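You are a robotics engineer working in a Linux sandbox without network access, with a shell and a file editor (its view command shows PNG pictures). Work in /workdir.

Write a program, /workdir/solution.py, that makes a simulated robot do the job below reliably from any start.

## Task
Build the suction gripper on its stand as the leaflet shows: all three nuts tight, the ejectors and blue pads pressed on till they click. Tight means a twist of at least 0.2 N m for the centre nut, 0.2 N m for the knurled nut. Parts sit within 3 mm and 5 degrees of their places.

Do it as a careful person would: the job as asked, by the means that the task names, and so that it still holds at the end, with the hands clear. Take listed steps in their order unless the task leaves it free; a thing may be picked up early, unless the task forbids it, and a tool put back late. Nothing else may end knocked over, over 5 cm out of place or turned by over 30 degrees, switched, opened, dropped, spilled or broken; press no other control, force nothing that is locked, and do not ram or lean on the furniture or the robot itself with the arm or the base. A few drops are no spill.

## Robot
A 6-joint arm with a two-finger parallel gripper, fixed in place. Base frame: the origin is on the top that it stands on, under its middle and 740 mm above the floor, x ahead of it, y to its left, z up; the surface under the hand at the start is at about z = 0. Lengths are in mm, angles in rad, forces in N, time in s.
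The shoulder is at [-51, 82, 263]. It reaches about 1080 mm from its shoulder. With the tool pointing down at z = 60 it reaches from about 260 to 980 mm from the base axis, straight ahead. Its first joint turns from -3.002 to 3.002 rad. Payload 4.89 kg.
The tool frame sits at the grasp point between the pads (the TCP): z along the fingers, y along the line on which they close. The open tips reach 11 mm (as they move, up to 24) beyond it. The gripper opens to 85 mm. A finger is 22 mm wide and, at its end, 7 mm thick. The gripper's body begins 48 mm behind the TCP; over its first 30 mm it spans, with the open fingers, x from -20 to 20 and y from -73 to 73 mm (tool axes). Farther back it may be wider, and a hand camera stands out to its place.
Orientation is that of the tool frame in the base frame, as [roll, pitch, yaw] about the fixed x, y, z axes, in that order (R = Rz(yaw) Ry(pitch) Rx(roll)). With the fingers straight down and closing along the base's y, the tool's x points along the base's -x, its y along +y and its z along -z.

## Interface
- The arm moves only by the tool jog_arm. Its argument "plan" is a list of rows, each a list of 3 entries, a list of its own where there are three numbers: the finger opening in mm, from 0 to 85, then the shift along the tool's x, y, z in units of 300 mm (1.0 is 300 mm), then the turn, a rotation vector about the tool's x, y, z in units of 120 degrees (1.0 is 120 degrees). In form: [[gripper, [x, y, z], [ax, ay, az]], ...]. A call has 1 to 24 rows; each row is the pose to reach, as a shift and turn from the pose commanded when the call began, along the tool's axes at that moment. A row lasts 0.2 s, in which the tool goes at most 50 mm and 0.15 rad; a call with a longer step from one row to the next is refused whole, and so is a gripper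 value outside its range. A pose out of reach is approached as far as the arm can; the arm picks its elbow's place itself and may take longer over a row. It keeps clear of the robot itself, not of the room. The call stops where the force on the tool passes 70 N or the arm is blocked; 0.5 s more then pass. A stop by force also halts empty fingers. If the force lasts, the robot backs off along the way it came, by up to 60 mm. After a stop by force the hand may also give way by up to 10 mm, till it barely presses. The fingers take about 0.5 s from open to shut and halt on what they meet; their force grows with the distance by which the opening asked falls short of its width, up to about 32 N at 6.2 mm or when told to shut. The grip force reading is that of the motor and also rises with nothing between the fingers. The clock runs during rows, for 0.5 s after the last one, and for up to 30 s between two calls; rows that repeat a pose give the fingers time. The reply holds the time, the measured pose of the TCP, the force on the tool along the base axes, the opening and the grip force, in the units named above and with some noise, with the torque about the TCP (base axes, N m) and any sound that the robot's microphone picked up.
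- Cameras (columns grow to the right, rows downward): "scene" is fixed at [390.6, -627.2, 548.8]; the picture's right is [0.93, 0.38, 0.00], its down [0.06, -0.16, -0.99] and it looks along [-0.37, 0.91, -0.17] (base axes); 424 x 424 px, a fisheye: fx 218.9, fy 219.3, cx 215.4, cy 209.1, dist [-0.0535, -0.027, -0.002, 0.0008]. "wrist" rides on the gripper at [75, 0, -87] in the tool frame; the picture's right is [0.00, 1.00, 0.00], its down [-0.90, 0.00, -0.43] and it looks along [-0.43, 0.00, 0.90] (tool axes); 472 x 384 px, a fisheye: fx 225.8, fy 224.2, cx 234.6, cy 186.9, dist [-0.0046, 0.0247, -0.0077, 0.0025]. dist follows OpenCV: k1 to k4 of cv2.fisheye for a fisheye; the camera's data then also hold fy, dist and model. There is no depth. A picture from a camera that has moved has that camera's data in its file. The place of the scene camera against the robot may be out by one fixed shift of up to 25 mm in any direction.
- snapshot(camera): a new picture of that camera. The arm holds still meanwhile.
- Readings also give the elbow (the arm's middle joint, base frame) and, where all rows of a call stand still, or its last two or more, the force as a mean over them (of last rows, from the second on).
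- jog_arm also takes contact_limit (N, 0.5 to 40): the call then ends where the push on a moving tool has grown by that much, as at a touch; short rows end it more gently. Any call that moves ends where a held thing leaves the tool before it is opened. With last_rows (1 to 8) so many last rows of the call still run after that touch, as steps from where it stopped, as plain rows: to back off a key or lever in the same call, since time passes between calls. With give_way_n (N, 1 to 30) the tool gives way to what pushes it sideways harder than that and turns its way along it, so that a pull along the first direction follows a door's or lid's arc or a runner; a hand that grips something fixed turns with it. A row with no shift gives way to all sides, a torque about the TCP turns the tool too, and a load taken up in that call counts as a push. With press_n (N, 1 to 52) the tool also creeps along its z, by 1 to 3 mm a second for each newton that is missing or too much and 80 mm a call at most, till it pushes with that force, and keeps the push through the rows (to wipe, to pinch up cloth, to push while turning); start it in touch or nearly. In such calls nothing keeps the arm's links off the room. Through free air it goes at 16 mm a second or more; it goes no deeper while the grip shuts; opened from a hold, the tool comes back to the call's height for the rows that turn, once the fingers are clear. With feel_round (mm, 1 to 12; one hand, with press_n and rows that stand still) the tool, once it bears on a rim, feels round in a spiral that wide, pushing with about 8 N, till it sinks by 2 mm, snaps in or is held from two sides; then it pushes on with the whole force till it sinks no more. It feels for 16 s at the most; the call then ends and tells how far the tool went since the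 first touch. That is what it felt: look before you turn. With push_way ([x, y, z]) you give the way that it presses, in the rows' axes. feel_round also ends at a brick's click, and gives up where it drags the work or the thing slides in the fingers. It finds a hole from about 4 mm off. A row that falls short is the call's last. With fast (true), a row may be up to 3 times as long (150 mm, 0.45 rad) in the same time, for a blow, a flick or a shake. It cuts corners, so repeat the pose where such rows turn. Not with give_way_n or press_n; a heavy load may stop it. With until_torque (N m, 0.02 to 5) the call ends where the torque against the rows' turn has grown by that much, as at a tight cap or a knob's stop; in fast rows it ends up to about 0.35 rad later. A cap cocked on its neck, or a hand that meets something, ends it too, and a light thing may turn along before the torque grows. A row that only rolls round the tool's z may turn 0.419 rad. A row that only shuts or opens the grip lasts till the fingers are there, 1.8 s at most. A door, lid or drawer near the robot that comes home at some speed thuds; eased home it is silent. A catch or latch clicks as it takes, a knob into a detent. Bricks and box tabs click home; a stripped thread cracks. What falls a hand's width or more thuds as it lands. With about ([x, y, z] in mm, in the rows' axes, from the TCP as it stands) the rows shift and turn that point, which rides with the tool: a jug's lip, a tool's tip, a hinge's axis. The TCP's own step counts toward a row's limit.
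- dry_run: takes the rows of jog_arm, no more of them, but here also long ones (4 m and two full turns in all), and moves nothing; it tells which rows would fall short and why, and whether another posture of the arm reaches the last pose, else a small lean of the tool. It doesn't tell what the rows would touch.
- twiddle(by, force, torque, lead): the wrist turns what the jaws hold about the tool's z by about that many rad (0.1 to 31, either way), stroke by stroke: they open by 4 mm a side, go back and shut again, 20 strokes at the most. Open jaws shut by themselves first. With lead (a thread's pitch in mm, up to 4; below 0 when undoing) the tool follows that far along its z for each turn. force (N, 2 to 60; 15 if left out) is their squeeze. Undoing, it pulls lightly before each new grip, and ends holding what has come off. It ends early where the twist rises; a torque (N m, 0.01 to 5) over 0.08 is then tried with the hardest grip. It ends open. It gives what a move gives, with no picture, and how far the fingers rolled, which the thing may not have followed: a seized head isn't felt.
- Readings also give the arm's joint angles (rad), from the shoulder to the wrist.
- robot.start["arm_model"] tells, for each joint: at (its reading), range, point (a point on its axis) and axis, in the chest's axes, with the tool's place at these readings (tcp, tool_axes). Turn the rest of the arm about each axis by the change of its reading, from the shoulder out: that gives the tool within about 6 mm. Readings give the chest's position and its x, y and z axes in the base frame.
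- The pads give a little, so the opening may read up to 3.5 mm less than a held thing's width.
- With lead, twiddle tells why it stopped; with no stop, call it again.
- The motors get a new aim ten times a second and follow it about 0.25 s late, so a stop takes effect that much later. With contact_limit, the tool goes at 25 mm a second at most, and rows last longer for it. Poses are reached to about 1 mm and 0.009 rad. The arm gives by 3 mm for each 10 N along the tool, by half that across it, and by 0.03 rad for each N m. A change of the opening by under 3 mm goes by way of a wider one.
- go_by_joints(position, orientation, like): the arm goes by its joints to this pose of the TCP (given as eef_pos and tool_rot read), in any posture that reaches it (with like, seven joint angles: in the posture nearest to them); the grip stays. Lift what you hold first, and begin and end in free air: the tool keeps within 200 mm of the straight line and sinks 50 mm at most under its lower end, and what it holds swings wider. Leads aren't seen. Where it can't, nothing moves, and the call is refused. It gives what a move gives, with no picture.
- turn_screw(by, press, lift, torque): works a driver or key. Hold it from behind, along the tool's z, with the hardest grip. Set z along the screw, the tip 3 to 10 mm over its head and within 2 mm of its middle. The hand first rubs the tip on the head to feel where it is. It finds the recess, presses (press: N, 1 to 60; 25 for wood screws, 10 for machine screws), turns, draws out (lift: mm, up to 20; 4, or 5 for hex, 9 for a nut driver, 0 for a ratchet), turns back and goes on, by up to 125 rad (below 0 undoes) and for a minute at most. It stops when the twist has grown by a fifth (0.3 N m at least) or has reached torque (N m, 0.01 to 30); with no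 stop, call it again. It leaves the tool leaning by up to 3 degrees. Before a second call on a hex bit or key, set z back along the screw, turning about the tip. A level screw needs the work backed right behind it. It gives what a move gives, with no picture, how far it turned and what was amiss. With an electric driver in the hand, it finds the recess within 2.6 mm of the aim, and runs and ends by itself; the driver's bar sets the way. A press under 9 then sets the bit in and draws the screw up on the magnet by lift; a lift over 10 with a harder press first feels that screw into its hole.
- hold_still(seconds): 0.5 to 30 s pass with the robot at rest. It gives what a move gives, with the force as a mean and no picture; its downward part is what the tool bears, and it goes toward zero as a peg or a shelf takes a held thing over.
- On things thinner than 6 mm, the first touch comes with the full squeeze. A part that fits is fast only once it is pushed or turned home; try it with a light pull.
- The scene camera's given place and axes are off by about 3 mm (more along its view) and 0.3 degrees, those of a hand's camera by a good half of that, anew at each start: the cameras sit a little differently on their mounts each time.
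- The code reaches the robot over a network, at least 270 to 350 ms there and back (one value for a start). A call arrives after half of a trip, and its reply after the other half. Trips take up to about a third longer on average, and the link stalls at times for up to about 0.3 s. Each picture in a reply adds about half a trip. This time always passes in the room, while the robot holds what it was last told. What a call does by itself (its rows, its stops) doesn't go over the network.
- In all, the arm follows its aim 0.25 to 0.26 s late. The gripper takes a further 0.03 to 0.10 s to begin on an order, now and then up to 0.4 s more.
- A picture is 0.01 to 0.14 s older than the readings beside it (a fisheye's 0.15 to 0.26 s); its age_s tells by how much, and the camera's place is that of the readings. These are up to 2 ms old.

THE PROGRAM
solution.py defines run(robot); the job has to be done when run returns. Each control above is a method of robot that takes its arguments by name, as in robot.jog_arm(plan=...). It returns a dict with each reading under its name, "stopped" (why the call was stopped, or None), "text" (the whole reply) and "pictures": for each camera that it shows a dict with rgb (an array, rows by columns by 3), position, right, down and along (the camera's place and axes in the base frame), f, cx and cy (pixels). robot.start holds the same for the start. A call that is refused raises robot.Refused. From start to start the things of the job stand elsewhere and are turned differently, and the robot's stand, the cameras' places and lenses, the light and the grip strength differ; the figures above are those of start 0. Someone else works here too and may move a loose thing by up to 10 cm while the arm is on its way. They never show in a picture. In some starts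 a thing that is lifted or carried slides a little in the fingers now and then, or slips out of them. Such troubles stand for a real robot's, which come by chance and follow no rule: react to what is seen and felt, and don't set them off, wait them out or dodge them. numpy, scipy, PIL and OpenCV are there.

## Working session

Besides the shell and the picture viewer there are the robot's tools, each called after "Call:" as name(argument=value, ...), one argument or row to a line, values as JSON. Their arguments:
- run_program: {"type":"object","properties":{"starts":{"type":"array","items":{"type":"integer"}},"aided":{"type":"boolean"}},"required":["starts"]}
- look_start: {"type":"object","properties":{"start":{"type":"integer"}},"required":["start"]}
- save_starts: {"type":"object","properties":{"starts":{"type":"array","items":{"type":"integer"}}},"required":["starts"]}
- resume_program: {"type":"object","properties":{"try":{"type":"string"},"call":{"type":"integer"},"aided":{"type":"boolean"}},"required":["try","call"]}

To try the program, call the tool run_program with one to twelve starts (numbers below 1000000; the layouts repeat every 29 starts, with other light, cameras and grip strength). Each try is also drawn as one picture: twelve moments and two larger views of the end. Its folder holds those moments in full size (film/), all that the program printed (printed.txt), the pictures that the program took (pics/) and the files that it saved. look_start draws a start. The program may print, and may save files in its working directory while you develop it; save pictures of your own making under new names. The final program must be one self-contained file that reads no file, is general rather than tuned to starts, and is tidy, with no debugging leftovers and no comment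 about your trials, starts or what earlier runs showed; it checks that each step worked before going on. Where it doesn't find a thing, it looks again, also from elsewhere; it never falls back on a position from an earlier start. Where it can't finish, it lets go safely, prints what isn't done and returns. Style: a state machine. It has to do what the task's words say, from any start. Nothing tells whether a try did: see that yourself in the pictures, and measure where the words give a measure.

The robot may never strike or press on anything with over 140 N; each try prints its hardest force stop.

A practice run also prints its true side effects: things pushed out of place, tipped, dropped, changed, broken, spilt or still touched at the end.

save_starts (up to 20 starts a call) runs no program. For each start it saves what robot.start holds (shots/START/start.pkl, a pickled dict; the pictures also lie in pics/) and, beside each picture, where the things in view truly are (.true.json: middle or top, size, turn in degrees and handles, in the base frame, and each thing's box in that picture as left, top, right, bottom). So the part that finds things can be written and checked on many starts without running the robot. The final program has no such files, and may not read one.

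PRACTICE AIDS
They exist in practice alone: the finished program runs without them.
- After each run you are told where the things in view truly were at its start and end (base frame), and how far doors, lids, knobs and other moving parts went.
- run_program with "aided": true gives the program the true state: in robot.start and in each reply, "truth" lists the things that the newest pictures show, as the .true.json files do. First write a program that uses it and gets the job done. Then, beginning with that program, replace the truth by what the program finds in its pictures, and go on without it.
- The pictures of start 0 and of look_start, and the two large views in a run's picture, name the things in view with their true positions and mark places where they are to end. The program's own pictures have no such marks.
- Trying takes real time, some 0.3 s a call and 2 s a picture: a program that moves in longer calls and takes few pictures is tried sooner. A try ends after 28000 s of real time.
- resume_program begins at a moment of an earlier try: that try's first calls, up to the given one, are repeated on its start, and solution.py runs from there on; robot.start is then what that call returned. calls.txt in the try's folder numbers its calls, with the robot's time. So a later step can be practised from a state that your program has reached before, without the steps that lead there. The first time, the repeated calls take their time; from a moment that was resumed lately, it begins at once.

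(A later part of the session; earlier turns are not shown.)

```bash
cd /workdir && ls && wc -l dev/p*.py dev/dbg.py && cat mk.sh
```

```text
__pycache__
dev
mk.sh
pics
runs
shots
solution.py
start0
tmp
  267 dev/p1_geo.py
  289 dev/p2_vision.py
  158 dev/p3_world.py
  119 dev/p4_hand.py
  162 dev/p5_parts.py
  174 dev/p6_find.py
  174 dev/p7_grasp.py
  516 dev/p8_job.py
   47 dev/dbg.py
 1906 total
#!/bin/bash
cd /workdir; cat dev/p[1-8]_*.py "$@" > solution.py; python3 -m py_compile solution.py; date
```

```bash
cd /workdir && cat dev/p1_*.py dev/p2_*.py
```

```text
"""Builds the suction gripper on its stand, in the order of the leaflet.

The hand camera finds the bench, the stand and the parts by fitting edge
models to its pictures.  Each part is fetched, measured in the fingers, put on
with force feedback and checked before the next one is begun.
Units: mm, rad, N, N m.  Poses are 4 x 4 matrices in the base frame.
"""
import dataclasses
import functools
import itertools

import cv2
import numpy as np
from scipy.spatial.transform import Rotation

PI = np.pi
UP = np.array([0.0, 0.0, 1.0])


# ------------------------------------------------------------------ geometry

def unit(v):
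    v = np.asarray(v, float)
    return v / np.maximum(np.linalg.norm(v, axis=-1, keepdims=True), 1e-12)


def wrap(angle, period=2 * PI):
    return (angle + period / 2) % period - period / 2


def heading(angle):
    return np.array([np.cos(angle), np.sin(angle), 0.0])


def turn(vector):
    return cv2.Rodrigues(np.asarray(vector, float))[0]


def turn_vector(R):
    return Rotation.from_matrix(R[:3, :3]).as_rotvec()


def pose(p=(0, 0, 0), R=np.eye(3)):
    T = np.eye(4)
    T[:3, :3], T[:3, 3] = R, p
    return T


def shift(x=0.0, y=0.0, z=0.0):
    return pose((x, y, z))


def spin(x=0.0, y=0.0, z=0.0):
    return pose(R=turn((x, y, z)))


def level(p, yaw):
    return pose(p, turn((0, 0, yaw)))


def inverse(T):
    return pose(-T[:3, :3].T @ T[:3, 3], T[:3, :3].T)


def at(T, points):
    return np.asarray(points, float) @ T[:3, :3].T + T[:3, 3]


def nudged(T, step):
    """T shifted by step[:3] and turned by step[3:], both in its own axes."""
    return T @ pose(step[:3], turn(step[3:]))


def gap(A, B):
    """The step that takes A to B (the inverse of nudged)."""
    D = inverse(A) @ B
    return np.r_[D[:3, 3], turn_vector(D)]


def yaw_of(T):
    return np.arctan2(T[1, 0], T[0, 0])


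def tilt_of(T):
    return np.arccos(np.clip(T[2, 2], -1, 1))


def apart(A, B):
    return np.linalg.norm(A[:3, 3] - B[:3, 3])


FLIP = spin(x=PI)


class Solid:
    """Boxes (x0, y0, z0, x1, y1, z1) and, from piece number rods on, upright rods (x, y, z0, z1, r)."""

    def __init__(self, boxes=(), rods=()):
        boxes = np.array(boxes, float).reshape(-1, 6)
        rods = np.array(rods, float).reshape(-1, 5)
        rod_middle = np.c_[rods[:, :2], rods[:, 2:4].mean(1)]
        rod_half = np.c_[rods[:, 4], rods[:, 4], (rods[:, 3] - rods[:, 2]) / 2]
        self.middle = np.vstack([(boxes[:, :3] + boxes[:, 3:]) / 2, rod_middle])
        self.half = np.vstack([np.abs(boxes[:, 3:] - boxes[:, :3]) / 2, rod_half])
        self.rods = len(boxes)
        self.radius = np.linalg.norm(np.abs(self.middle) + self.half, axis=1).max()

    def _offsets(self, points):
        return np.float32(points).T[:, None] - np.float32(self.middle).T[..., None]

    def distances(self, points):
        """Signed distances, a row for each piece and a column for each point."""
        local, half = self._offsets(points), np.float32(self.half).T[..., None]
        x, y, z = np.abs(local) - half
        x[self.rods:] = np.hypot(*local[:2, self.rods:]) - half[0, self.rods:]
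        y[self.rods:] = -1e6
        outside = np.maximum(x, 0) ** 2 + np.maximum(y, 0) ** 2 + np.maximum(z, 0) ** 2
        return np.sqrt(outside) + np.minimum(np.maximum(np.maximum(x, y), z), 0)

    def _crossings(self, points, eye, grow):
        """Where the line from each point (0) to the eye (1) enters and leaves each piece."""
        start, half = self._offsets(points), np.float32(self.half).T[..., None] + grow
        way = np.float32(eye - points + 1e-5).T[:, None]
        middle, span = -start / way, half / np.abs(way)
        first, last = (middle - span).max(0), (middle + span).min(0)
        start, way, radius = start[:2, self.rods:], way[:2], half[0, self.rods:]
        square, along = (way * way).sum(0), (way * start).sum(0)
        root = np.sqrt(np.maximum(along * along - square * ((start * start).sum(0) - radius * radius), 0))
        first[self.rods:] = np.maximum(first[self.rods:], (-along - root) / square)
        last[self.rods:] = np.minimum(last[self.rods:], (-along + root) / square)
        return first, last

    def hides(self, points, eye, margin=1.2):
        """Which points lie behind a piece as seen from the eye."""
        grow = np.where(self.distances(points) < margin + 0.3, np.float32(-0.45), np.float32(margin))
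        first, last = self._crossings(points, eye, grow)
        return ((first < last) & (last > 0) & (first < 1)).any(0)

    def covers(self, points, eye):
        """Which points lie within the silhouette as seen from the eye."""
        first, last = self._crossings(points, eye, np.float32(0))
        return (first < last).any(0)

    def skins(self, spacing):
        """For each piece, points on its surface about that far apart."""
        for i, (middle, half) in enumerate(zip(self.middle, self.half)):
            steps = [np.linspace(-1, 1, int(np.ceil(2 * h / spacing)) + 1) for h in half]
            grid = np.stack(np.meshgrid(*steps), -1).reshape(-1, 3)
            grid = grid[np.abs(grid).max(1) > 0.999]
            if i >= self.rods:
                grid[:, :2] = unit(grid[:, :2]) * np.abs(grid[:, :2]).max(1, keepdims=True)
            yield middle + grid * half

    def skin(self, spacing):
        return np.vstack(list(self.skins(spacing)))


def block(half_x, half_y, z0, z1, x=0.0, y=0.0):
    return (x - half_x, y - half_y, z0, x + half_x, y + half_y, z1)


def tip_reach(opening):
    """How far the finger tips reach beyond the TCP at this opening."""
    return 24.3 - 57.15 * (1 - np.sqrt(1 - (opening / 114.3 - 0.1) ** 2))


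def gripper_solid(opening, grow=0.0):
    """The fingers, their links and the palm in the tool frame, grown outward by so much."""
    inner, outer, tip = opening / 2, opening / 2 + grow, tip_reach(opening)
    finger, link = 11 + grow, 20 + grow
    boxes = [(-link, -45, -78, link, 45, -48)]
    for side in (-1, 1):
        boxes += [(-finger, side * inner, tip - 38, finger, side * (outer + 7.5), tip),
                  (-finger, side * inner, tip - 38, finger, side * (outer + 14), tip - 20),
                  (-link, side * (inner - 2), tip - 58, link, side * (outer + 30), tip - 38),
                  (-link, side * 10, -78, link, side * max(outer + 31, 62), tip - 56)]
    return Solid(boxes)


@functools.lru_cache(maxsize=None)
def gripper_points(opening, grow=0.0):
    """Points on the gripper's surface, closer together on the fingers."""
    solid = gripper_solid(opening, grow)
    return np.vstack([fine if i in (1, 5) else coarse
                      for i, (fine, coarse) in enumerate(zip(solid.skins(4.5), solid.skins(9)))])


class Kinematics:
    """The six-joint arm, with its lengths taken from the robot's own model."""

    def __init__(self, start):
        model = start["arm_model"]
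        real = [0, 1, 3, 4, 5, 6]
        points = np.array(model["point"])[real] + start["chest position"]
        tcp = np.array(model["tcp"]) + start["chest position"]
        side = np.array(model["axis"][1])
        self.limits = np.array(model["range"])[real]
        self.hub = points[0]
        self.offsets = (points - self.hub) @ side
        links = np.diff(points, axis=0)
        links = np.linalg.norm(links - np.outer(links @ side, side), axis=1)
        self.upper, self.fore = links[1:3]
        self.wrist = abs((points[5] - points[4]) @ model["axis"][5])
        self.hand = np.linalg.norm(np.cross(tcp - points[4], model["axis"][5]))

    def coordinates(self, T):
        """Pan, the wrist's reach and height, its pitch, its yaw and the roll."""
        z = T[:3, 2]
        centre = T[:3, 3] - self.hand * z - self.hub
        distance = np.hypot(*centre[:2])
        if distance < self.offsets[4] + 5:
            return None
        pan = np.arctan2(centre[1], centre[0]) - np.arcsin(self.offsets[4] / distance)
        out, side = heading(pan), heading(pan + PI / 2)
        pitch = np.arctan2(-z @ out, -z[2])
        back = np.sin(pitch) * UP - np.cos(pitch) * out
        roll = np.arctan2(T[:3, 0] @ np.cross(z, back), T[:3, 0] @ back)
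        return np.array([pan, centre @ out, centre[2], pitch,
                         np.arccos(np.clip(z @ side, -1, 1)), roll])

    def tool(self, coordinates):
        pan, reach, height, pitch, yaw, roll = coordinates
        out, side = heading(pan), heading(pan + PI / 2)
        back = np.sin(pitch) * UP - np.cos(pitch) * out
        z = np.cos(yaw) * side - np.sin(yaw) * (np.sin(pitch) * out + np.cos(pitch) * UP)
        x = np.cos(roll) * back + np.sin(roll) * np.cross(z, back)
        centre = self.hub + reach * out + self.offsets[4] * side + height * UP
        return pose(centre + self.hand * z, np.column_stack([x, np.cross(z, x), z]))

    def joints(self, T):
        """The joint angles for this tool pose, or None if it is out of reach."""
        coordinates = self.coordinates(T)
        if coordinates is None:
            return None
        pan, reach, height, pitch, yaw, roll = coordinates
        reach -= self.wrist * np.cos(pitch)
        height += self.wrist * np.sin(pitch)
        bend = (reach ** 2 + height ** 2 - self.upper ** 2 - self.fore ** 2) \
            / (2 * self.upper * self.fore)
        if abs(bend) > 1:
            return None
        elbow = np.arccos(bend)
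        lift = np.arctan2(reach, height) - np.arctan2(
            self.fore * np.sin(elbow), self.upper + self.fore * bend)
        q = np.array([pan, lift, elbow, lift + elbow - pitch, yaw, roll])
        spare = np.array([0.05, 0.05, 0.04, 0.05, 0.05, 0.04])
        inside = (q > self.limits[:, 0] + spare) & (q < self.limits[:, 1] - spare)
        return q if inside.all() and elbow > 0.22 and 0.3 < yaw < PI - 0.3 else None

    def spheres(self, q):
        """Centres and radii of spheres that cover the links up to the wrist."""
        out, side = heading(q[0]), heading(q[0] + PI / 2)

        def along(angle):
            return np.sin(angle) * out + np.cos(angle) * UP

        elbow = self.hub + self.upper * along(q[1])
        wrist = elbow + self.fore * along(q[1] + q[2])
        forward = along(q[1] + q[2] - q[3] + PI / 2)
        upper, fore, hand = (self.offsets[i] * side for i in (1, 2, 4))
        links = [(self.hub + upper + (elbow - self.hub) * 0.2, elbow + upper, 64),
                 (elbow + upper * 1.1, elbow + fore, 64), (elbow + fore, wrist + fore, 52),
                 (wrist - 20 * side, wrist + hand, 48),
                 (wrist + hand - 25 * forward, wrist + hand + self.wrist * forward, 48)]
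        steps = np.linspace(0, 1, 7)[:, None]
        return (np.vstack([a + steps * (b - a) for a, b, _ in links]),
                np.repeat([r for _, _, r in links], len(steps)))


# -------------------------------------------------------------------- vision

ANY = (0, 0, 0)
LIGHT, PALE, DARK = (0.5, 0.3, 0.2), (0.7, -0.2, 0.4), (-0.25, -0.5, -0.25)
RED, GREEN, BLUE, GOLD = (0.5, -0.7, -0.1), (-1.0, 1.0, 0.0), (-0.3, -0.5, 0.8), (0.4, 0.3, -0.8)
HOLE = (-0.8, -0.1, -0.1)


def circle(z, radius, x=0.0, y=0.0):
    """Points, tangents and outward directions."""
    count = int(np.clip(4 * radius, 14, 80))
    out = np.array([heading(2 * PI * i / count) for i in range(count)])
    return (x, y, z) + radius * out, np.cross(UP, out), out


def segment(begin, end):
    """Points and tangents."""
    begin, end = np.array(begin, float), np.array(end, float)
    length, along = np.linalg.norm(end - begin), unit(end - begin)
    steps = np.linspace(2, length - 2, int(np.clip(length / 2, 8, 60)))
    return begin + steps[:, None] * along, np.tile(along, (len(steps), 1))


class Shape:
    """A solid and the edges that it shows.  A cue is the mix of red, green and
    blue in which the inner side of an edge is the brighter one."""

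    def __init__(self, boxes=(), rods=()):
        self.solid = Solid(boxes, rods)
        self.tops, self.corners, self.flanks = np.zeros((0, 13)), np.zeros((0, 9)), np.zeros((0, 7))

    def skin(self):
        return self.solid.skin(7)

    @staticmethod
    def _rows(table, *columns):
        count = len(columns[0])
        return np.vstack([table, np.hstack([np.broadcast_to(c, (count, np.shape(c)[-1])) for c in columns])])

    def ring(self, z, radius, cue, x=0.0, y=0.0, wall=0.0):
        """A circle on a top face, with a wall of that height under it."""
        self.tops = self._rows(self.tops, *circle(z, radius, x, y), cue, [wall])
        return self

    def line(self, begin, end, out, cue, wall=0.0):
        self.tops = self._rows(self.tops, *segment(begin, end), out, cue, [wall])
        return self

    def rim(self, z, half_x, half_y, cue, wall=0.0):
        """A rectangle round a top face, with a wall of that height under it."""
        for s in (-1, 1):
            self.line((s * half_x, -half_y, z), (s * half_x, half_y, z), (s, 0, 0), cue, wall)
            self.line((-half_x, s * half_y, z), (half_x, s * half_y, z), (0, s, 0), cue, wall)
        return self

    def flank(self, z0, z1, radius, cue, x=0.0, y=0.0):
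        """The two sides of an upright rod."""
        heights = np.linspace(z0, z1, max(3, int((z1 - z0) / 1.5)))
        self.flanks = self._rows(self.flanks, np.outer(heights, UP) + (x, y, 0), [radius], cue)
        return self

    def silhouette(self, cue, pieces):
        """The outline of these pieces of the solid, from whatever side it is seen."""
        for i in pieces:
            (x, y, z), half = self.solid.middle[i], self.solid.half[i]
            if i >= self.solid.rods:
                corners = [circle(z + s * half[2], half[0], x, y)[:2] for s in (-1, 1)]
                if half[2] > 3:
                    self.flank(z - half[2] + 1, z + half[2] - 1, half[0], cue, x, y)
            else:
                ends = [np.array(signs) for signs in itertools.product((-1, 1), repeat=3)]
                corners = [segment(a * half + (x, y, z), b * half + (x, y, z))
                           for a, b in itertools.combinations(ends, 2) if a @ b == 1]
            for points, along in corners:
                self.corners = self._rows(self.corners, points, along, cue)
        return self

    def _top_edges(self, eye, pixel):
        """A wall that faces the eye has a foot, and a crease that may not show;
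        the two are left out where they blur into one."""
        rows = self.tops[unit(eye - self.tops[:, :3])[:, 2] > 0.2]
        wall, sight = rows[:, 12].copy(), eye - rows[:, :3]
        rows[:, 12] = 1
        facing = (sight * rows[:, 6:9]).sum(1)
        width = wall * facing / np.hypot(facing, sight[:, 2]) / np.linalg.norm(sight, axis=1) / pixel
        feet, creases = rows[width > 2.8], rows[width > 2.8]
        feet[:, 2] -= wall[width > 2.8]
        creases[:, 9:] = 0
        return [rows[width < 0.5], feet, creases]

    def _flank_edges(self, eye):
        toward = (eye - self.flanks[:, :3]) * (1, 1, 0)
        ratio = self.flanks[:, 3:4] / np.maximum(np.linalg.norm(toward, axis=1, keepdims=True), 1e-6)
        seen = ratio[:, 0] < 0.4
        flanks, toward, ratio = self.flanks[seen], unit(toward[seen]), ratio[seen]
        for side in (-1, 1):
            out = ratio * toward + side * np.sqrt(1 - ratio ** 2) * np.cross(UP, toward)
            yield np.column_stack([flanks[:, :3] + flanks[:, 3:4] * out, 0 * out + UP,
                                   out, flanks[:, 4:], np.ones(len(out))])

    def _silhouette_edges(self, eye):
        points = self.corners[:, :3]
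        out = unit(np.cross(self.corners[:, 3:6], eye - points))
        left, right = (self.solid.covers(points + s * out, eye) for s in (-0.1, 0.1))
        out[right] *= -1
        return np.column_stack([self.corners[:, :6], out, self.corners[:, 6:], np.ones(len(out))])[left != right]

    def edges(self, eye, pixel):
        """Rows of point, tangent, outward direction, cue and whether the edge has to show."""
        return np.vstack([*self._top_edges(eye, pixel), *self._flank_edges(eye), self._silhouette_edges(eye)])


def given_pose(picture):
    axes = np.column_stack([picture[k] for k in ("right", "down", "along")])
    return pose(picture["position"], Rotation.from_matrix(axes).as_matrix())


class View:
    """One fisheye picture, taken at this tool pose.  mount is the camera's pose on the tool."""

    def __init__(self, picture, tool, mount, opening):
        self.focal = np.array([picture["f"], picture["fy"]])
        self.centre = np.array([picture["cx"], picture["cy"]])
        self.dist = np.array(picture["dist"])
        self.rgb = np.asarray(picture["rgb"], np.uint8)
        self.tool, self.opening = tool, opening
        self.remount(mount)
        self._slopes = None

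    def remount(self, mount):
        self.pose = self.tool @ mount
        self.eye = self.pose[:3, 3]
        self.clear = np.zeros(self.rgb.shape[:2], np.uint8)
        cv2.circle(self.clear, tuple(int(c) for c in self.centre), self.rgb.shape[1] // 2 - 2, 1, -1)
        for skin in gripper_solid(self.opening).skins(20):
            cv2.fillConvexPoly(self.clear, cv2.convexHull(np.int32(self.project(at(self.tool, skin)) + 0.5)), 0)
        self.clear = cv2.erode(self.clear, np.ones((7, 7)), borderValue=0).astype(bool)

    def _stretch(self, angle):
        square, k = angle * angle, self.dist
        return 1 + square * (k[0] + square * (k[1] + square * (k[2] + square * k[3])))

    def project(self, points, camera=None):
        camera = self.pose if camera is None else camera
        q = (points - camera[:3, 3]) @ camera[:3, :3]
        radius = np.maximum(np.hypot(q[..., 0], q[..., 1]), 1e-9)
        angle = np.minimum(np.arctan2(radius, q[..., 2]), 1.45)
        scale = angle * self._stretch(angle) / radius
        return self.centre + self.focal * q[..., :2] * scale[..., None]

    def rays(self, pixels):
        xy = (np.asarray(pixels, float) - self.centre) / self.focal
        radius = angle = np.maximum(np.linalg.norm(xy, axis=-1, keepdims=True), 1e-9)
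        for _ in range(8):
            angle = radius / self._stretch(angle)
        return np.concatenate([xy * np.sin(angle) / radius, np.cos(angle)], -1) @ self.pose[:3, :3].T

    def on_plane(self, pixels, height):
        rays = self.rays(pixels)
        return self.eye + rays * (height - self.eye[2]) / np.minimum(rays[..., 2:], -1e-3)

    def sees(self, points, others=()):
        """Which points are in the picture and behind neither the gripper nor others."""
        pixels = np.clip(np.int32(self.project(points) + 0.5), 0, np.array(self.clear.shape[::-1]) - 1)
        seen = self.clear[pixels[..., 1], pixels[..., 0]]
        for solid, T in others:
            back = inverse(T)
            local, eye = at(back, points[seen]), at(back, self.eye)
            near = np.linalg.norm(np.cross(unit(local - eye), eye), axis=1) < solid.radius + 2
            if near.any():
                near[near] = solid.hides(local[near], eye)
                seen[seen] = ~near
        return seen

    def colours(self, points):
        return self.sample(self.rgb, self.project(points)).astype(float)

    @staticmethod
    def sample(image, pixels):
        count = pixels.size // 2
        grid = np.resize(pixels.astype(np.float32), (count // 256 + 1, 256, 2))
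        values = cv2.remap(image, grid, None, cv2.INTER_CUBIC, borderMode=cv2.BORDER_REPLICATE)
        return values.reshape(-1, 3)[:count].reshape(*pixels.shape[:-1], 3)

    def contrast(self, pixels, normals, cues):
        """Edge strength at pixels (n, m, 2) across normals (n, 2), in grey levels a pixel."""
        if self._slopes is None:
            smooth = cv2.GaussianBlur(self.rgb.astype(np.float32), (0, 0), 0.5)
            self._slopes = [cv2.Scharr(smooth, -1, *d, scale=1 / 32) for d in ((1, 0), (0, 1))]
        slope = sum(self.sample(s, pixels) * normals[:, None, i, None]
                    for i, s in enumerate(self._slopes))
        return np.where(cues.any(1)[:, None], -np.einsum("nmc,nc->nm", slope, cues),
                        np.sqrt((slope ** 2).mean(2)))


class Outline:
    """The edges of a shape that one view should show, and where it shows them."""

    def __init__(self, shape, T, view, others=()):
        rows = shape.edges(at(inverse(T), view.eye), 1 / view.focal[0])
        rows = rows[view.sees(at(T, rows[:, :3]), [(shape.solid, T), *others])]
        self.view, self.points, self.cues, self.due = view, rows[:, :3], rows[:, 9:12], rows[:, 12] > 0
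        self.pixels = view.project(at(T, self.points))
        along = unit(view.project(at(T, self.points + 0.2 * rows[:, 3:6])) - self.pixels)
        out = view.project(at(T, self.points + 0.2 * rows[:, 6:9])) - self.pixels
        normals = along[:, ::-1] * (1, -1)
        self.normals = normals * np.where((normals * out).sum(1) < 0, -1, 1)[:, None]
        self.found, self.weights = self.pixels, np.zeros(len(rows))

    def search(self, reach):
        """Looks that many pixels to each side of every point for its edge."""
        if not len(self.points):
            return self
        pitch = 0.25 if reach < 2.5 else 0.5
        steps = np.arange(-reach - 0.5, reach + 0.51, pitch)
        strength = self.view.contrast(self.pixels[:, None] + steps[:, None] * self.normals[:, None],
                                      self.normals, self.cues)
        before, here, after = strength[:, :-2], strength[:, 1:-1], strength[:, 2:]
        peaks = np.where((here >= before) & (here > after), np.maximum(here, 0), 0)
        best = (peaks * np.exp(-0.7 * (steps[1:-1] / reach) ** 2)).argmax(1)
        rows = np.arange(len(best))
        before, here, after = before[rows, best], here[rows, best], after[rows, best]
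        fine = np.clip(0.5 * (after - before) / np.maximum(2 * here - before - after, 1e-6), -1, 1)
        self.found = self.pixels + (steps[1:-1][best] + pitch * fine)[:, None] * self.normals
        self.weights = np.clip((peaks[rows, best] - 2.5) / 8, 0, 1)
        return self

    def misses(self, T, camera=None):
        return ((self.view.project(at(T, self.points), camera) - self.found) * self.normals).sum(-1)

    def slopes(self, T, pivot):
        """How the misses change with each of the six steps of a pivot that carries T."""
        moved = np.array([at(pivot @ step @ inverse(pivot) @ T, self.points) for step in SMALL_STEPS])
        return ((self.view.project(moved) - self.pixels) * self.normals).sum(-1).T / SMALL


SMALL = 1e-5
SMALL_STEPS = [nudged(np.eye(4), step) for step in SMALL * np.eye(6)]
LOOSE = np.array([20, 20, 20, 0.3, 0.3, 0.3])


def solve(misses, slopes, weights, scale, off, spread):
    """The step that best cancels the misses (pixels), discounting those beyond scale,
    for unknowns that stand at off and are expected within spread of zero."""
    stiffness = (0.5 / np.asarray(spread, float)) ** 2
    step = np.zeros(len(off))
    for _ in range(5):
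        trust = weights / (1 + ((misses + slopes @ step) / scale) ** 2) ** 2
        step = -np.linalg.solve(slopes.T @ (trust[:, None] * slopes) + np.diag(stiffness),
                                slopes.T @ (trust * misses) + stiffness * off)
    return step


def fit(shape, T, views, others=(), spread=LOOSE, reaches=(5, 3, 2, 1.5), pivot=None):
    """The pose near T at which the shape's edges lie on those in the views, and the share
    of its edges found there.  spread is the play in the axes of the pivot, level if not given."""
    pivot = anchor = level(T[:3, 3], yaw_of(T)) if pivot is None else pivot
    carried = inverse(pivot) @ T
    for reach in reaches:
        outlines = [Outline(shape, T, view, others).search(reach) for view in views]
        weights = np.concatenate([o.weights for o in outlines])
        if weights.sum() < 6:
            return T, 0.0
        misses = np.concatenate([o.misses(T) for o in outlines])
        slopes = np.vstack([o.slopes(T, pivot) for o in outlines])
        pivot = nudged(pivot, solve(misses, slopes, weights, 0.55 * reach, gap(anchor, pivot), spread))
        T = pivot @ carried
    hits = np.concatenate([(np.minimum(2 * o.weights, 1) * (np.abs(o.misses(T)) < 0.8))[o.due] for o in outlines])
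    return T, hits.sum() / max(len(hits), 25)


def calibrate(shape, T, views, mount):
    """The camera's pose on the tool and the pose of a level shape, from views of it."""
    first_mount, first_T = mount, T
    spread = np.array([5, 5, 6, 0.006, 0.006, 0.006, 20, 20, 0.1, 1e-4, 1e-4, 0.2])
    for reach in (8, 6, 4, 3, 2, 1.5, 1.5):
        outlines = [Outline(shape, T, view).search(reach) for view in views]
        misses = np.concatenate([o.misses(T) for o in outlines])
        by_mount = [np.concatenate([o.misses(T, o.view.pose @ step) for o in outlines]) for step in SMALL_STEPS]
        slopes = np.hstack([(np.array(by_mount) - misses).T / SMALL, np.vstack([o.slopes(T, T) for o in outlines])])
        weights = np.concatenate([o.weights for o in outlines])
        step = solve(misses, slopes, weights, 0.55 * reach, np.r_[gap(first_mount, mount), gap(first_T, T)], spread)
        mount, T = nudged(mount, step[:6]), nudged(T, step[6:])
        for view in views:
            view.remount(mount)
    return mount, T, np.average(np.abs(misses) < 0.8, weights=weights)
```

```bash
cd /workdir && cat dev/p3_*.py dev/p4_*.py
```

```text
# --------------------------------------------------------- obstacles and ways

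class Thing:
    """A shape in its place, with the latest views that show it there."""

    def __init__(self, shape, T, kind=None, views=()):
        self.shape, self.T, self.kind, self.views = shape, T, kind, list(views)

    def room(self, centres, radii=0.0):
        """The least distance between this thing and those spheres, up to 40."""
        local = (centres - self.T[:3, 3]) @ self.T[:3, :3]
        radii = np.broadcast_to(radii, len(local))
        near = (local * local).sum(1) < (self.shape.solid.radius + radii + 40) ** 2
        if not near.any():
            return 40.0
        return min(40.0, (self.shape.solid.distances(local[near]).min(0) - radii[near]).min())


def blockers(things):
    return [(thing.shape.solid, thing.T) for thing in things]


WRIST_SPHERES = np.array([(0, 0, -95, 39), (0, 0, -130, 40), (0, 0, -170, 42), (0, 0, -210, 44),
                          (0, 0, -260, 46), (80, 0, -100, 26), (48, 0, -120, 24)], float)


class Planner:
    """Finds ways on which the arm and the points that ride on the tool touch nothing."""

    def __init__(self, kinematics, home):
        self.arm, self.home = kinematics, kinematics.coordinates(home)

    def body(self, T, points):
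        """Spheres that cover the robot at this pose, or None if it is out of reach."""
        q = self.arm.joints(T)
        if q is None:
            return None
        centres, radii = self.arm.spheres(q)
        return (np.vstack([centres, at(T, WRIST_SPHERES[:, :3]), at(T, points)]),
                np.r_[radii + 3, WRIST_SPHERES[:, 3] + 3, np.zeros(len(points))])

    def rooms(self, T, points, things):
        body = self.body(T, points)
        return None if body is None else np.array([thing.room(*body) for thing in things])

    def free(self, T, points, things, least):
        """Whether the pose is in reach, with that much room (one figure, or one for each thing)."""
        body = self.body(T, points)
        return body is not None and all(thing.room(*body) >= room for thing, room
                                        in zip(things, np.broadcast_to(least, len(things))))

    def leg(self, a, b):
        count = 1
        while True:
            poses = [self.arm.tool(a + f * (b - a)) for f in np.linspace(0, 1, count + 1)]
            steps = np.array([gap(A, B) for A, B in zip(poses, poses[1:])])
            need = max(np.linalg.norm(steps[:, :3], axis=1).max() / 45,
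                       np.linalg.norm(steps[:, 3:], axis=1).max() / 0.14)
            if need <= 1:
                return poses[1:]
            count = int(count * need) + 1

    def way(self, A, B, points, things, margin=15.0):
        """Poses that lead from A to B, or None."""
        a, b = self.arm.coordinates(A), self.arm.coordinates(B)
        end = self.rooms(B, points, things)
        if end is None or a is None:
            return None
        begin = self.rooms(A, points, things)
        least = np.minimum(margin, np.minimum(end, end if begin is None else begin) - 2)

        def raised(c, height, reach):
            via = c.copy()
            via[1], via[2] = np.clip(c[1], reach, 860 - 0.3 * max(height, c[2])), max(height, c[2])
            return via

        routes = [[]]
        for reach, height in itertools.product((0, 330, 430), (100, 160, 220, 300)):
            up_a, up_b = raised(a, height, reach), raised(b, height, reach)
            routes += [[up_a, up_b], [up_a, np.r_[up_a[:3], up_b[3:]], up_b],
                       [up_a, np.r_[up_b[:3], up_a[3:]], up_b]]
        middle = np.r_[self.home[:3], 0, PI / 2]
        for height in (160, 220, 300):
            up_a, up_b = raised(a, height, 330), raised(b, height, 330)
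            middle[2] = height
            routes.append([up_a, np.r_[middle, a[5]], np.r_[middle, b[5]], up_b])
        for route in routes:
            stops = [a] + route + [b]
            poses = [T for c, d in zip(stops, stops[1:]) if np.abs(c - d).max() > 1e-6
                     for T in self.leg(c, d)][:-1]
            if all(self.free(T, points, things, least) for T in poses):
                return poses + [B]
        return None


# ------------------------------------------------------------------ the bench

MAT_LENGTH, MAT_DEPTH = 1280.0, 700.0
MAT = Shape([block(MAT_LENGTH / 2, MAT_DEPTH / 2, -40, 0)]).rim(0, MAT_LENGTH / 2, MAT_DEPTH / 2, GREEN)


def is_green(colours):
    red, green, blue = np.moveaxis(colours, -1, 0)
    return (green > 1.12 * red + 3) & (green > 0.98 * blue) & (green > 45)


def find_mat(views):
    """The pose of the green mat: x along it, y toward its back, where the robot stands."""
    cell, count = 10.0, 300
    steps = (np.arange(count) - (count - 1) / 2) * cell
    points = np.stack([*np.meshgrid(steps, steps), np.zeros((count, count))], -1).reshape(-1, 3)
    green, seen = np.zeros((2, len(points)), bool)
    for view in views:
        near = np.flatnonzero(np.linalg.norm(points - view.eye, axis=1) < 2.6 * view.eye[2])
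        near = near[view.sees(points[near])]
        seen[near] = True
        green[near] |= is_green(view.colours(points[near]))
    votes = np.where(green, 1.0, -0.4 * seen).reshape(count, count).astype(np.float32)
    best = (-np.inf,)
    for degrees in np.arange(0, 180, 1.5):
        matrix = cv2.getRotationMatrix2D(((count - 1) / 2,) * 2, degrees, 1)
        sums = cv2.boxFilter(cv2.warpAffine(votes, matrix, (count, count)), -1,
                             (int(MAT_LENGTH / cell), int(MAT_DEPTH / cell)), normalize=False)
        _, score, _, (column, row) = cv2.minMaxLoc(sums)
        best = max(best, (score, np.radians(degrees), steps[column] - cell / 2, steps[row] - cell / 2))
    score, yaw, x, y = best
    T = level((0, 0, 0), yaw) @ shift(x, y)
    if at(inverse(T), (0, 0, 0))[1] < 0:
        T = T @ spin(z=PI)
    return fit(MAT, T, views, spread=(30, 30, 0.1, 1e-4, 1e-4, 0.03), reaches=(8, 5, 3))[0], score


PANEL = Shape([(-MAT_LENGTH / 2 - 20, MAT_DEPTH / 2 - 5, 0, MAT_LENGTH / 2 + 20, MAT_DEPTH / 2 + 80, 720)])
ROBOT_STAND = Shape([(-150, -235, 76, 150, 140, 100)], [(0, 0, 0, 76, 132), (-100, -180, 100, 1300, 45)])
SLOPE = np.array([0, 0.451, 0.892])
LEAFLET = Shape([(-212, 0.506 * z + 1, 0, 212, 195, z + 19) for z in range(0, 266, 19)])
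LEAFLET.line((-210, 0, 0), (210, 0, 0), -SLOPE, (1, 0, 0))
for end in (-1, 1):
    LEAFLET.line((210 * end, 0, 0), (210 * end, 0, 0) + 200 * SLOPE, (end, 0, 0), (1, 0, 0))


def find_leaflet(mat, views):
    """The pose of the leaflet's lower edge, which stands on the back half of the mat."""
    across, rising = np.linspace(-190, 190, 12), np.linspace(10, 70, 4)
    inside = [(x, 0, 0) + 14 * SLOPE for x in across] + [(x, 0, 0) + s * SLOPE for x in (-198, 198) for s in rising]
    outside = [(x, -12, 0) for x in across] + [(x, 0, 0) + s * SLOPE for x in (-222, 222) for s in rising]
    points, signs = np.array(inside + outside), np.repeat([-1, 1], len(inside))
    poses = [mat @ level((x, y, 0), yaw) for x in range(-300, 301, 10) for y in range(-20, 221, 10)
             for yaw in np.arange(-0.35, 0.36, 0.04)]
    points = np.array([at(T, points) for T in poses])
    scores = sum(((is_green(view.colours(points)) - 0.5) * view.sees(points) * signs).mean(1)
                 for view in views) / len(views)
    T = poses[scores.argmax()]
    board = Shape([(-200, 100, 0, 200, 195, 1)])
    board.tops = LEAFLET.tops
    return fit(board, T, views, spread=(20, 20, 0.1, 1e-4, 1e-4, 0.05), reaches=(6, 4, 2))


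# -------------------------------------------------------------------- motion

def between(A, B, step=45.0, angle=0.135):
    """Poses on the straight way from A (left out) to B."""
    way, vector = B[:3, 3] - A[:3, 3], gap(A, B)[3:]
    count = int(max(np.linalg.norm(way) / step, np.linalg.norm(vector) / angle)) + 1
    return [pose(A[:3, 3] + way * f, A[:3, :3] @ turn(vector * f))
            for f in np.arange(1, count + 1) / count]


WOBBLE = [spin(*[angle] * 3) for angle in (0.014, -0.011, 0.008, -0.005, 0.003, -0.0015, 0)]


class Hand:
    """The robot's controls in terms of poses.  T is the measured pose of the tool
    and aim the commanded one; sure tells whether aim is known exactly."""

    def __init__(self, robot):
        self.robot = robot
        self.opening, self.snapped = 85.0, False
        self.note(robot.start, lost=True)
        self.sightings = []
        self.mount = inverse(self.T) @ given_pose(robot.start["pictures"]["wrist"])
        self.first_view = self.view(robot.start["pictures"]["wrist"])

    def note(self, reply, lost=False):
        self.reply = reply
        self.T = pose(reply["eef_pos"], Rotation.from_euler("xyz", reply["tool_rot"]).as_matrix())
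        self.force = np.array(reply.get("mean force", reply["wrist_force"]), float)
        self.width = reply["width"]
        self.listen(reply)
        if lost:
            self.aim, self.sure = self.T, False
        return reply

    def listen(self, reply):
        sounds = [line for line in reply.get("text", "").splitlines() if line.startswith("heard")]
        self.snapped |= any("snap" in sound or "click" in sound for sound in sounds)

    def rows(self, poses):
        steps = [gap(self.aim, T) for T in poses]
        return [[float(self.opening), (s[:3] / 300).tolist(), (s[3:] / (2 * PI / 3)).tolist()]
                for s in steps]

    def follow(self, poses, **options):
        """Goes through the poses; returns why it was stopped, or None."""
        while poses:
            count = 1
            while count < min(24, len(poses)) and np.linalg.norm(gap(self.aim, poses[count])[3:]) < 2.7:
                count += 1
            batch, poses = poses[:count], poses[count:]
            reply = self.robot.jog_arm(plan=self.rows(batch), **options)
            stop = reply["stopped"] or ("out of reach" if "out of reach" in reply["text"] else None)
            self.aim = batch[-1]
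            self.note(reply, lost=bool(stop))
            if stop:
                return stop
        return None

    def line(self, T, step=45.0, **options):
        return self.follow(between(self.aim, T, step), **options)

    def feel(self, T, limit):
        """Goes slowly to T; tells whether it touched something on the way."""
        return self.line(T, 5.0, contact_limit=limit) is not None

    def settle(self, T, tolerance):
        """Goes to T and shakes the joints loose till the tool stands within that tolerance sideways."""
        self.resync()
        poses = between(self.aim, T, 12.0)
        for _ in range(4):
            if self.follow(poses) or np.linalg.norm(gap(T, self.T)[:2]) < tolerance:
                return
            poses = [T @ wobble for wobble in WOBBLE]

    def resync(self):
        """Makes the commanded pose known again; the tool has to be in free air."""
        if not self.sure:
            angles = Rotation.from_matrix(self.aim[:3, :3]).as_euler("xyz")
            try:
                self.note(self.robot.go_by_joints(position=self.aim[:3, 3].tolist(), orientation=angles.tolist(),
                                                  like=self.reply["joint angles"]))
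                self.sure = True
            except self.robot.Refused:
                self.aim = self.T

    def press(self, force, rows, **options):
        """Pushes along the tool, giving way sideways or feeling round."""
        options = options or {"give_way_n": 1.5}
        self.note(self.robot.jog_arm(plan=self.rows([self.aim] * rows), press_n=force, **options), lost=True)

    def twiddle(self, by, **options):
        return self.note(self.robot.twiddle(by=by, **options), lost=True)

    def grip(self, opening):
        self.opening = float(np.clip(opening, 0, 85))
        self.follow([self.aim])

    def rest(self, seconds=0.5):
        self.note(self.robot.hold_still(seconds=seconds))

    def view(self, picture):
        """A picture's own data give the pose of its moment, apart from two fixed shifts
        against the readings: one in the tool's axes and one in the base's."""
        given = given_pose(picture)
        self.sightings.append((self.T, given))
        tools, cameras = np.array(self.sightings[:14]).transpose(1, 0, 2, 3)
        terms = np.vstack([np.hstack([T[:3, :3], np.eye(3)]) for T in tools] + [0.1 * np.eye(6)[3:]])
        shifts = np.linalg.lstsq(terms, np.r_[(cameras - tools)[:, :3, 3].ravel(), 0, 0, 0], rcond=None)[0]
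        twist = Rotation.from_matrix(tools[:, :3, :3].transpose(0, 2, 1) @ cameras[:, :3, :3]).mean()
        tool = shift(*-shifts[3:]) @ given @ inverse(pose(shifts[:3], twist.as_matrix()))
        return View(picture, tool, self.mount, self.width)

    def look(self):
        reply = self.robot.snapshot(camera="wrist")
        self.listen(reply)
        return self.view(reply["pictures"]["wrist"])
```

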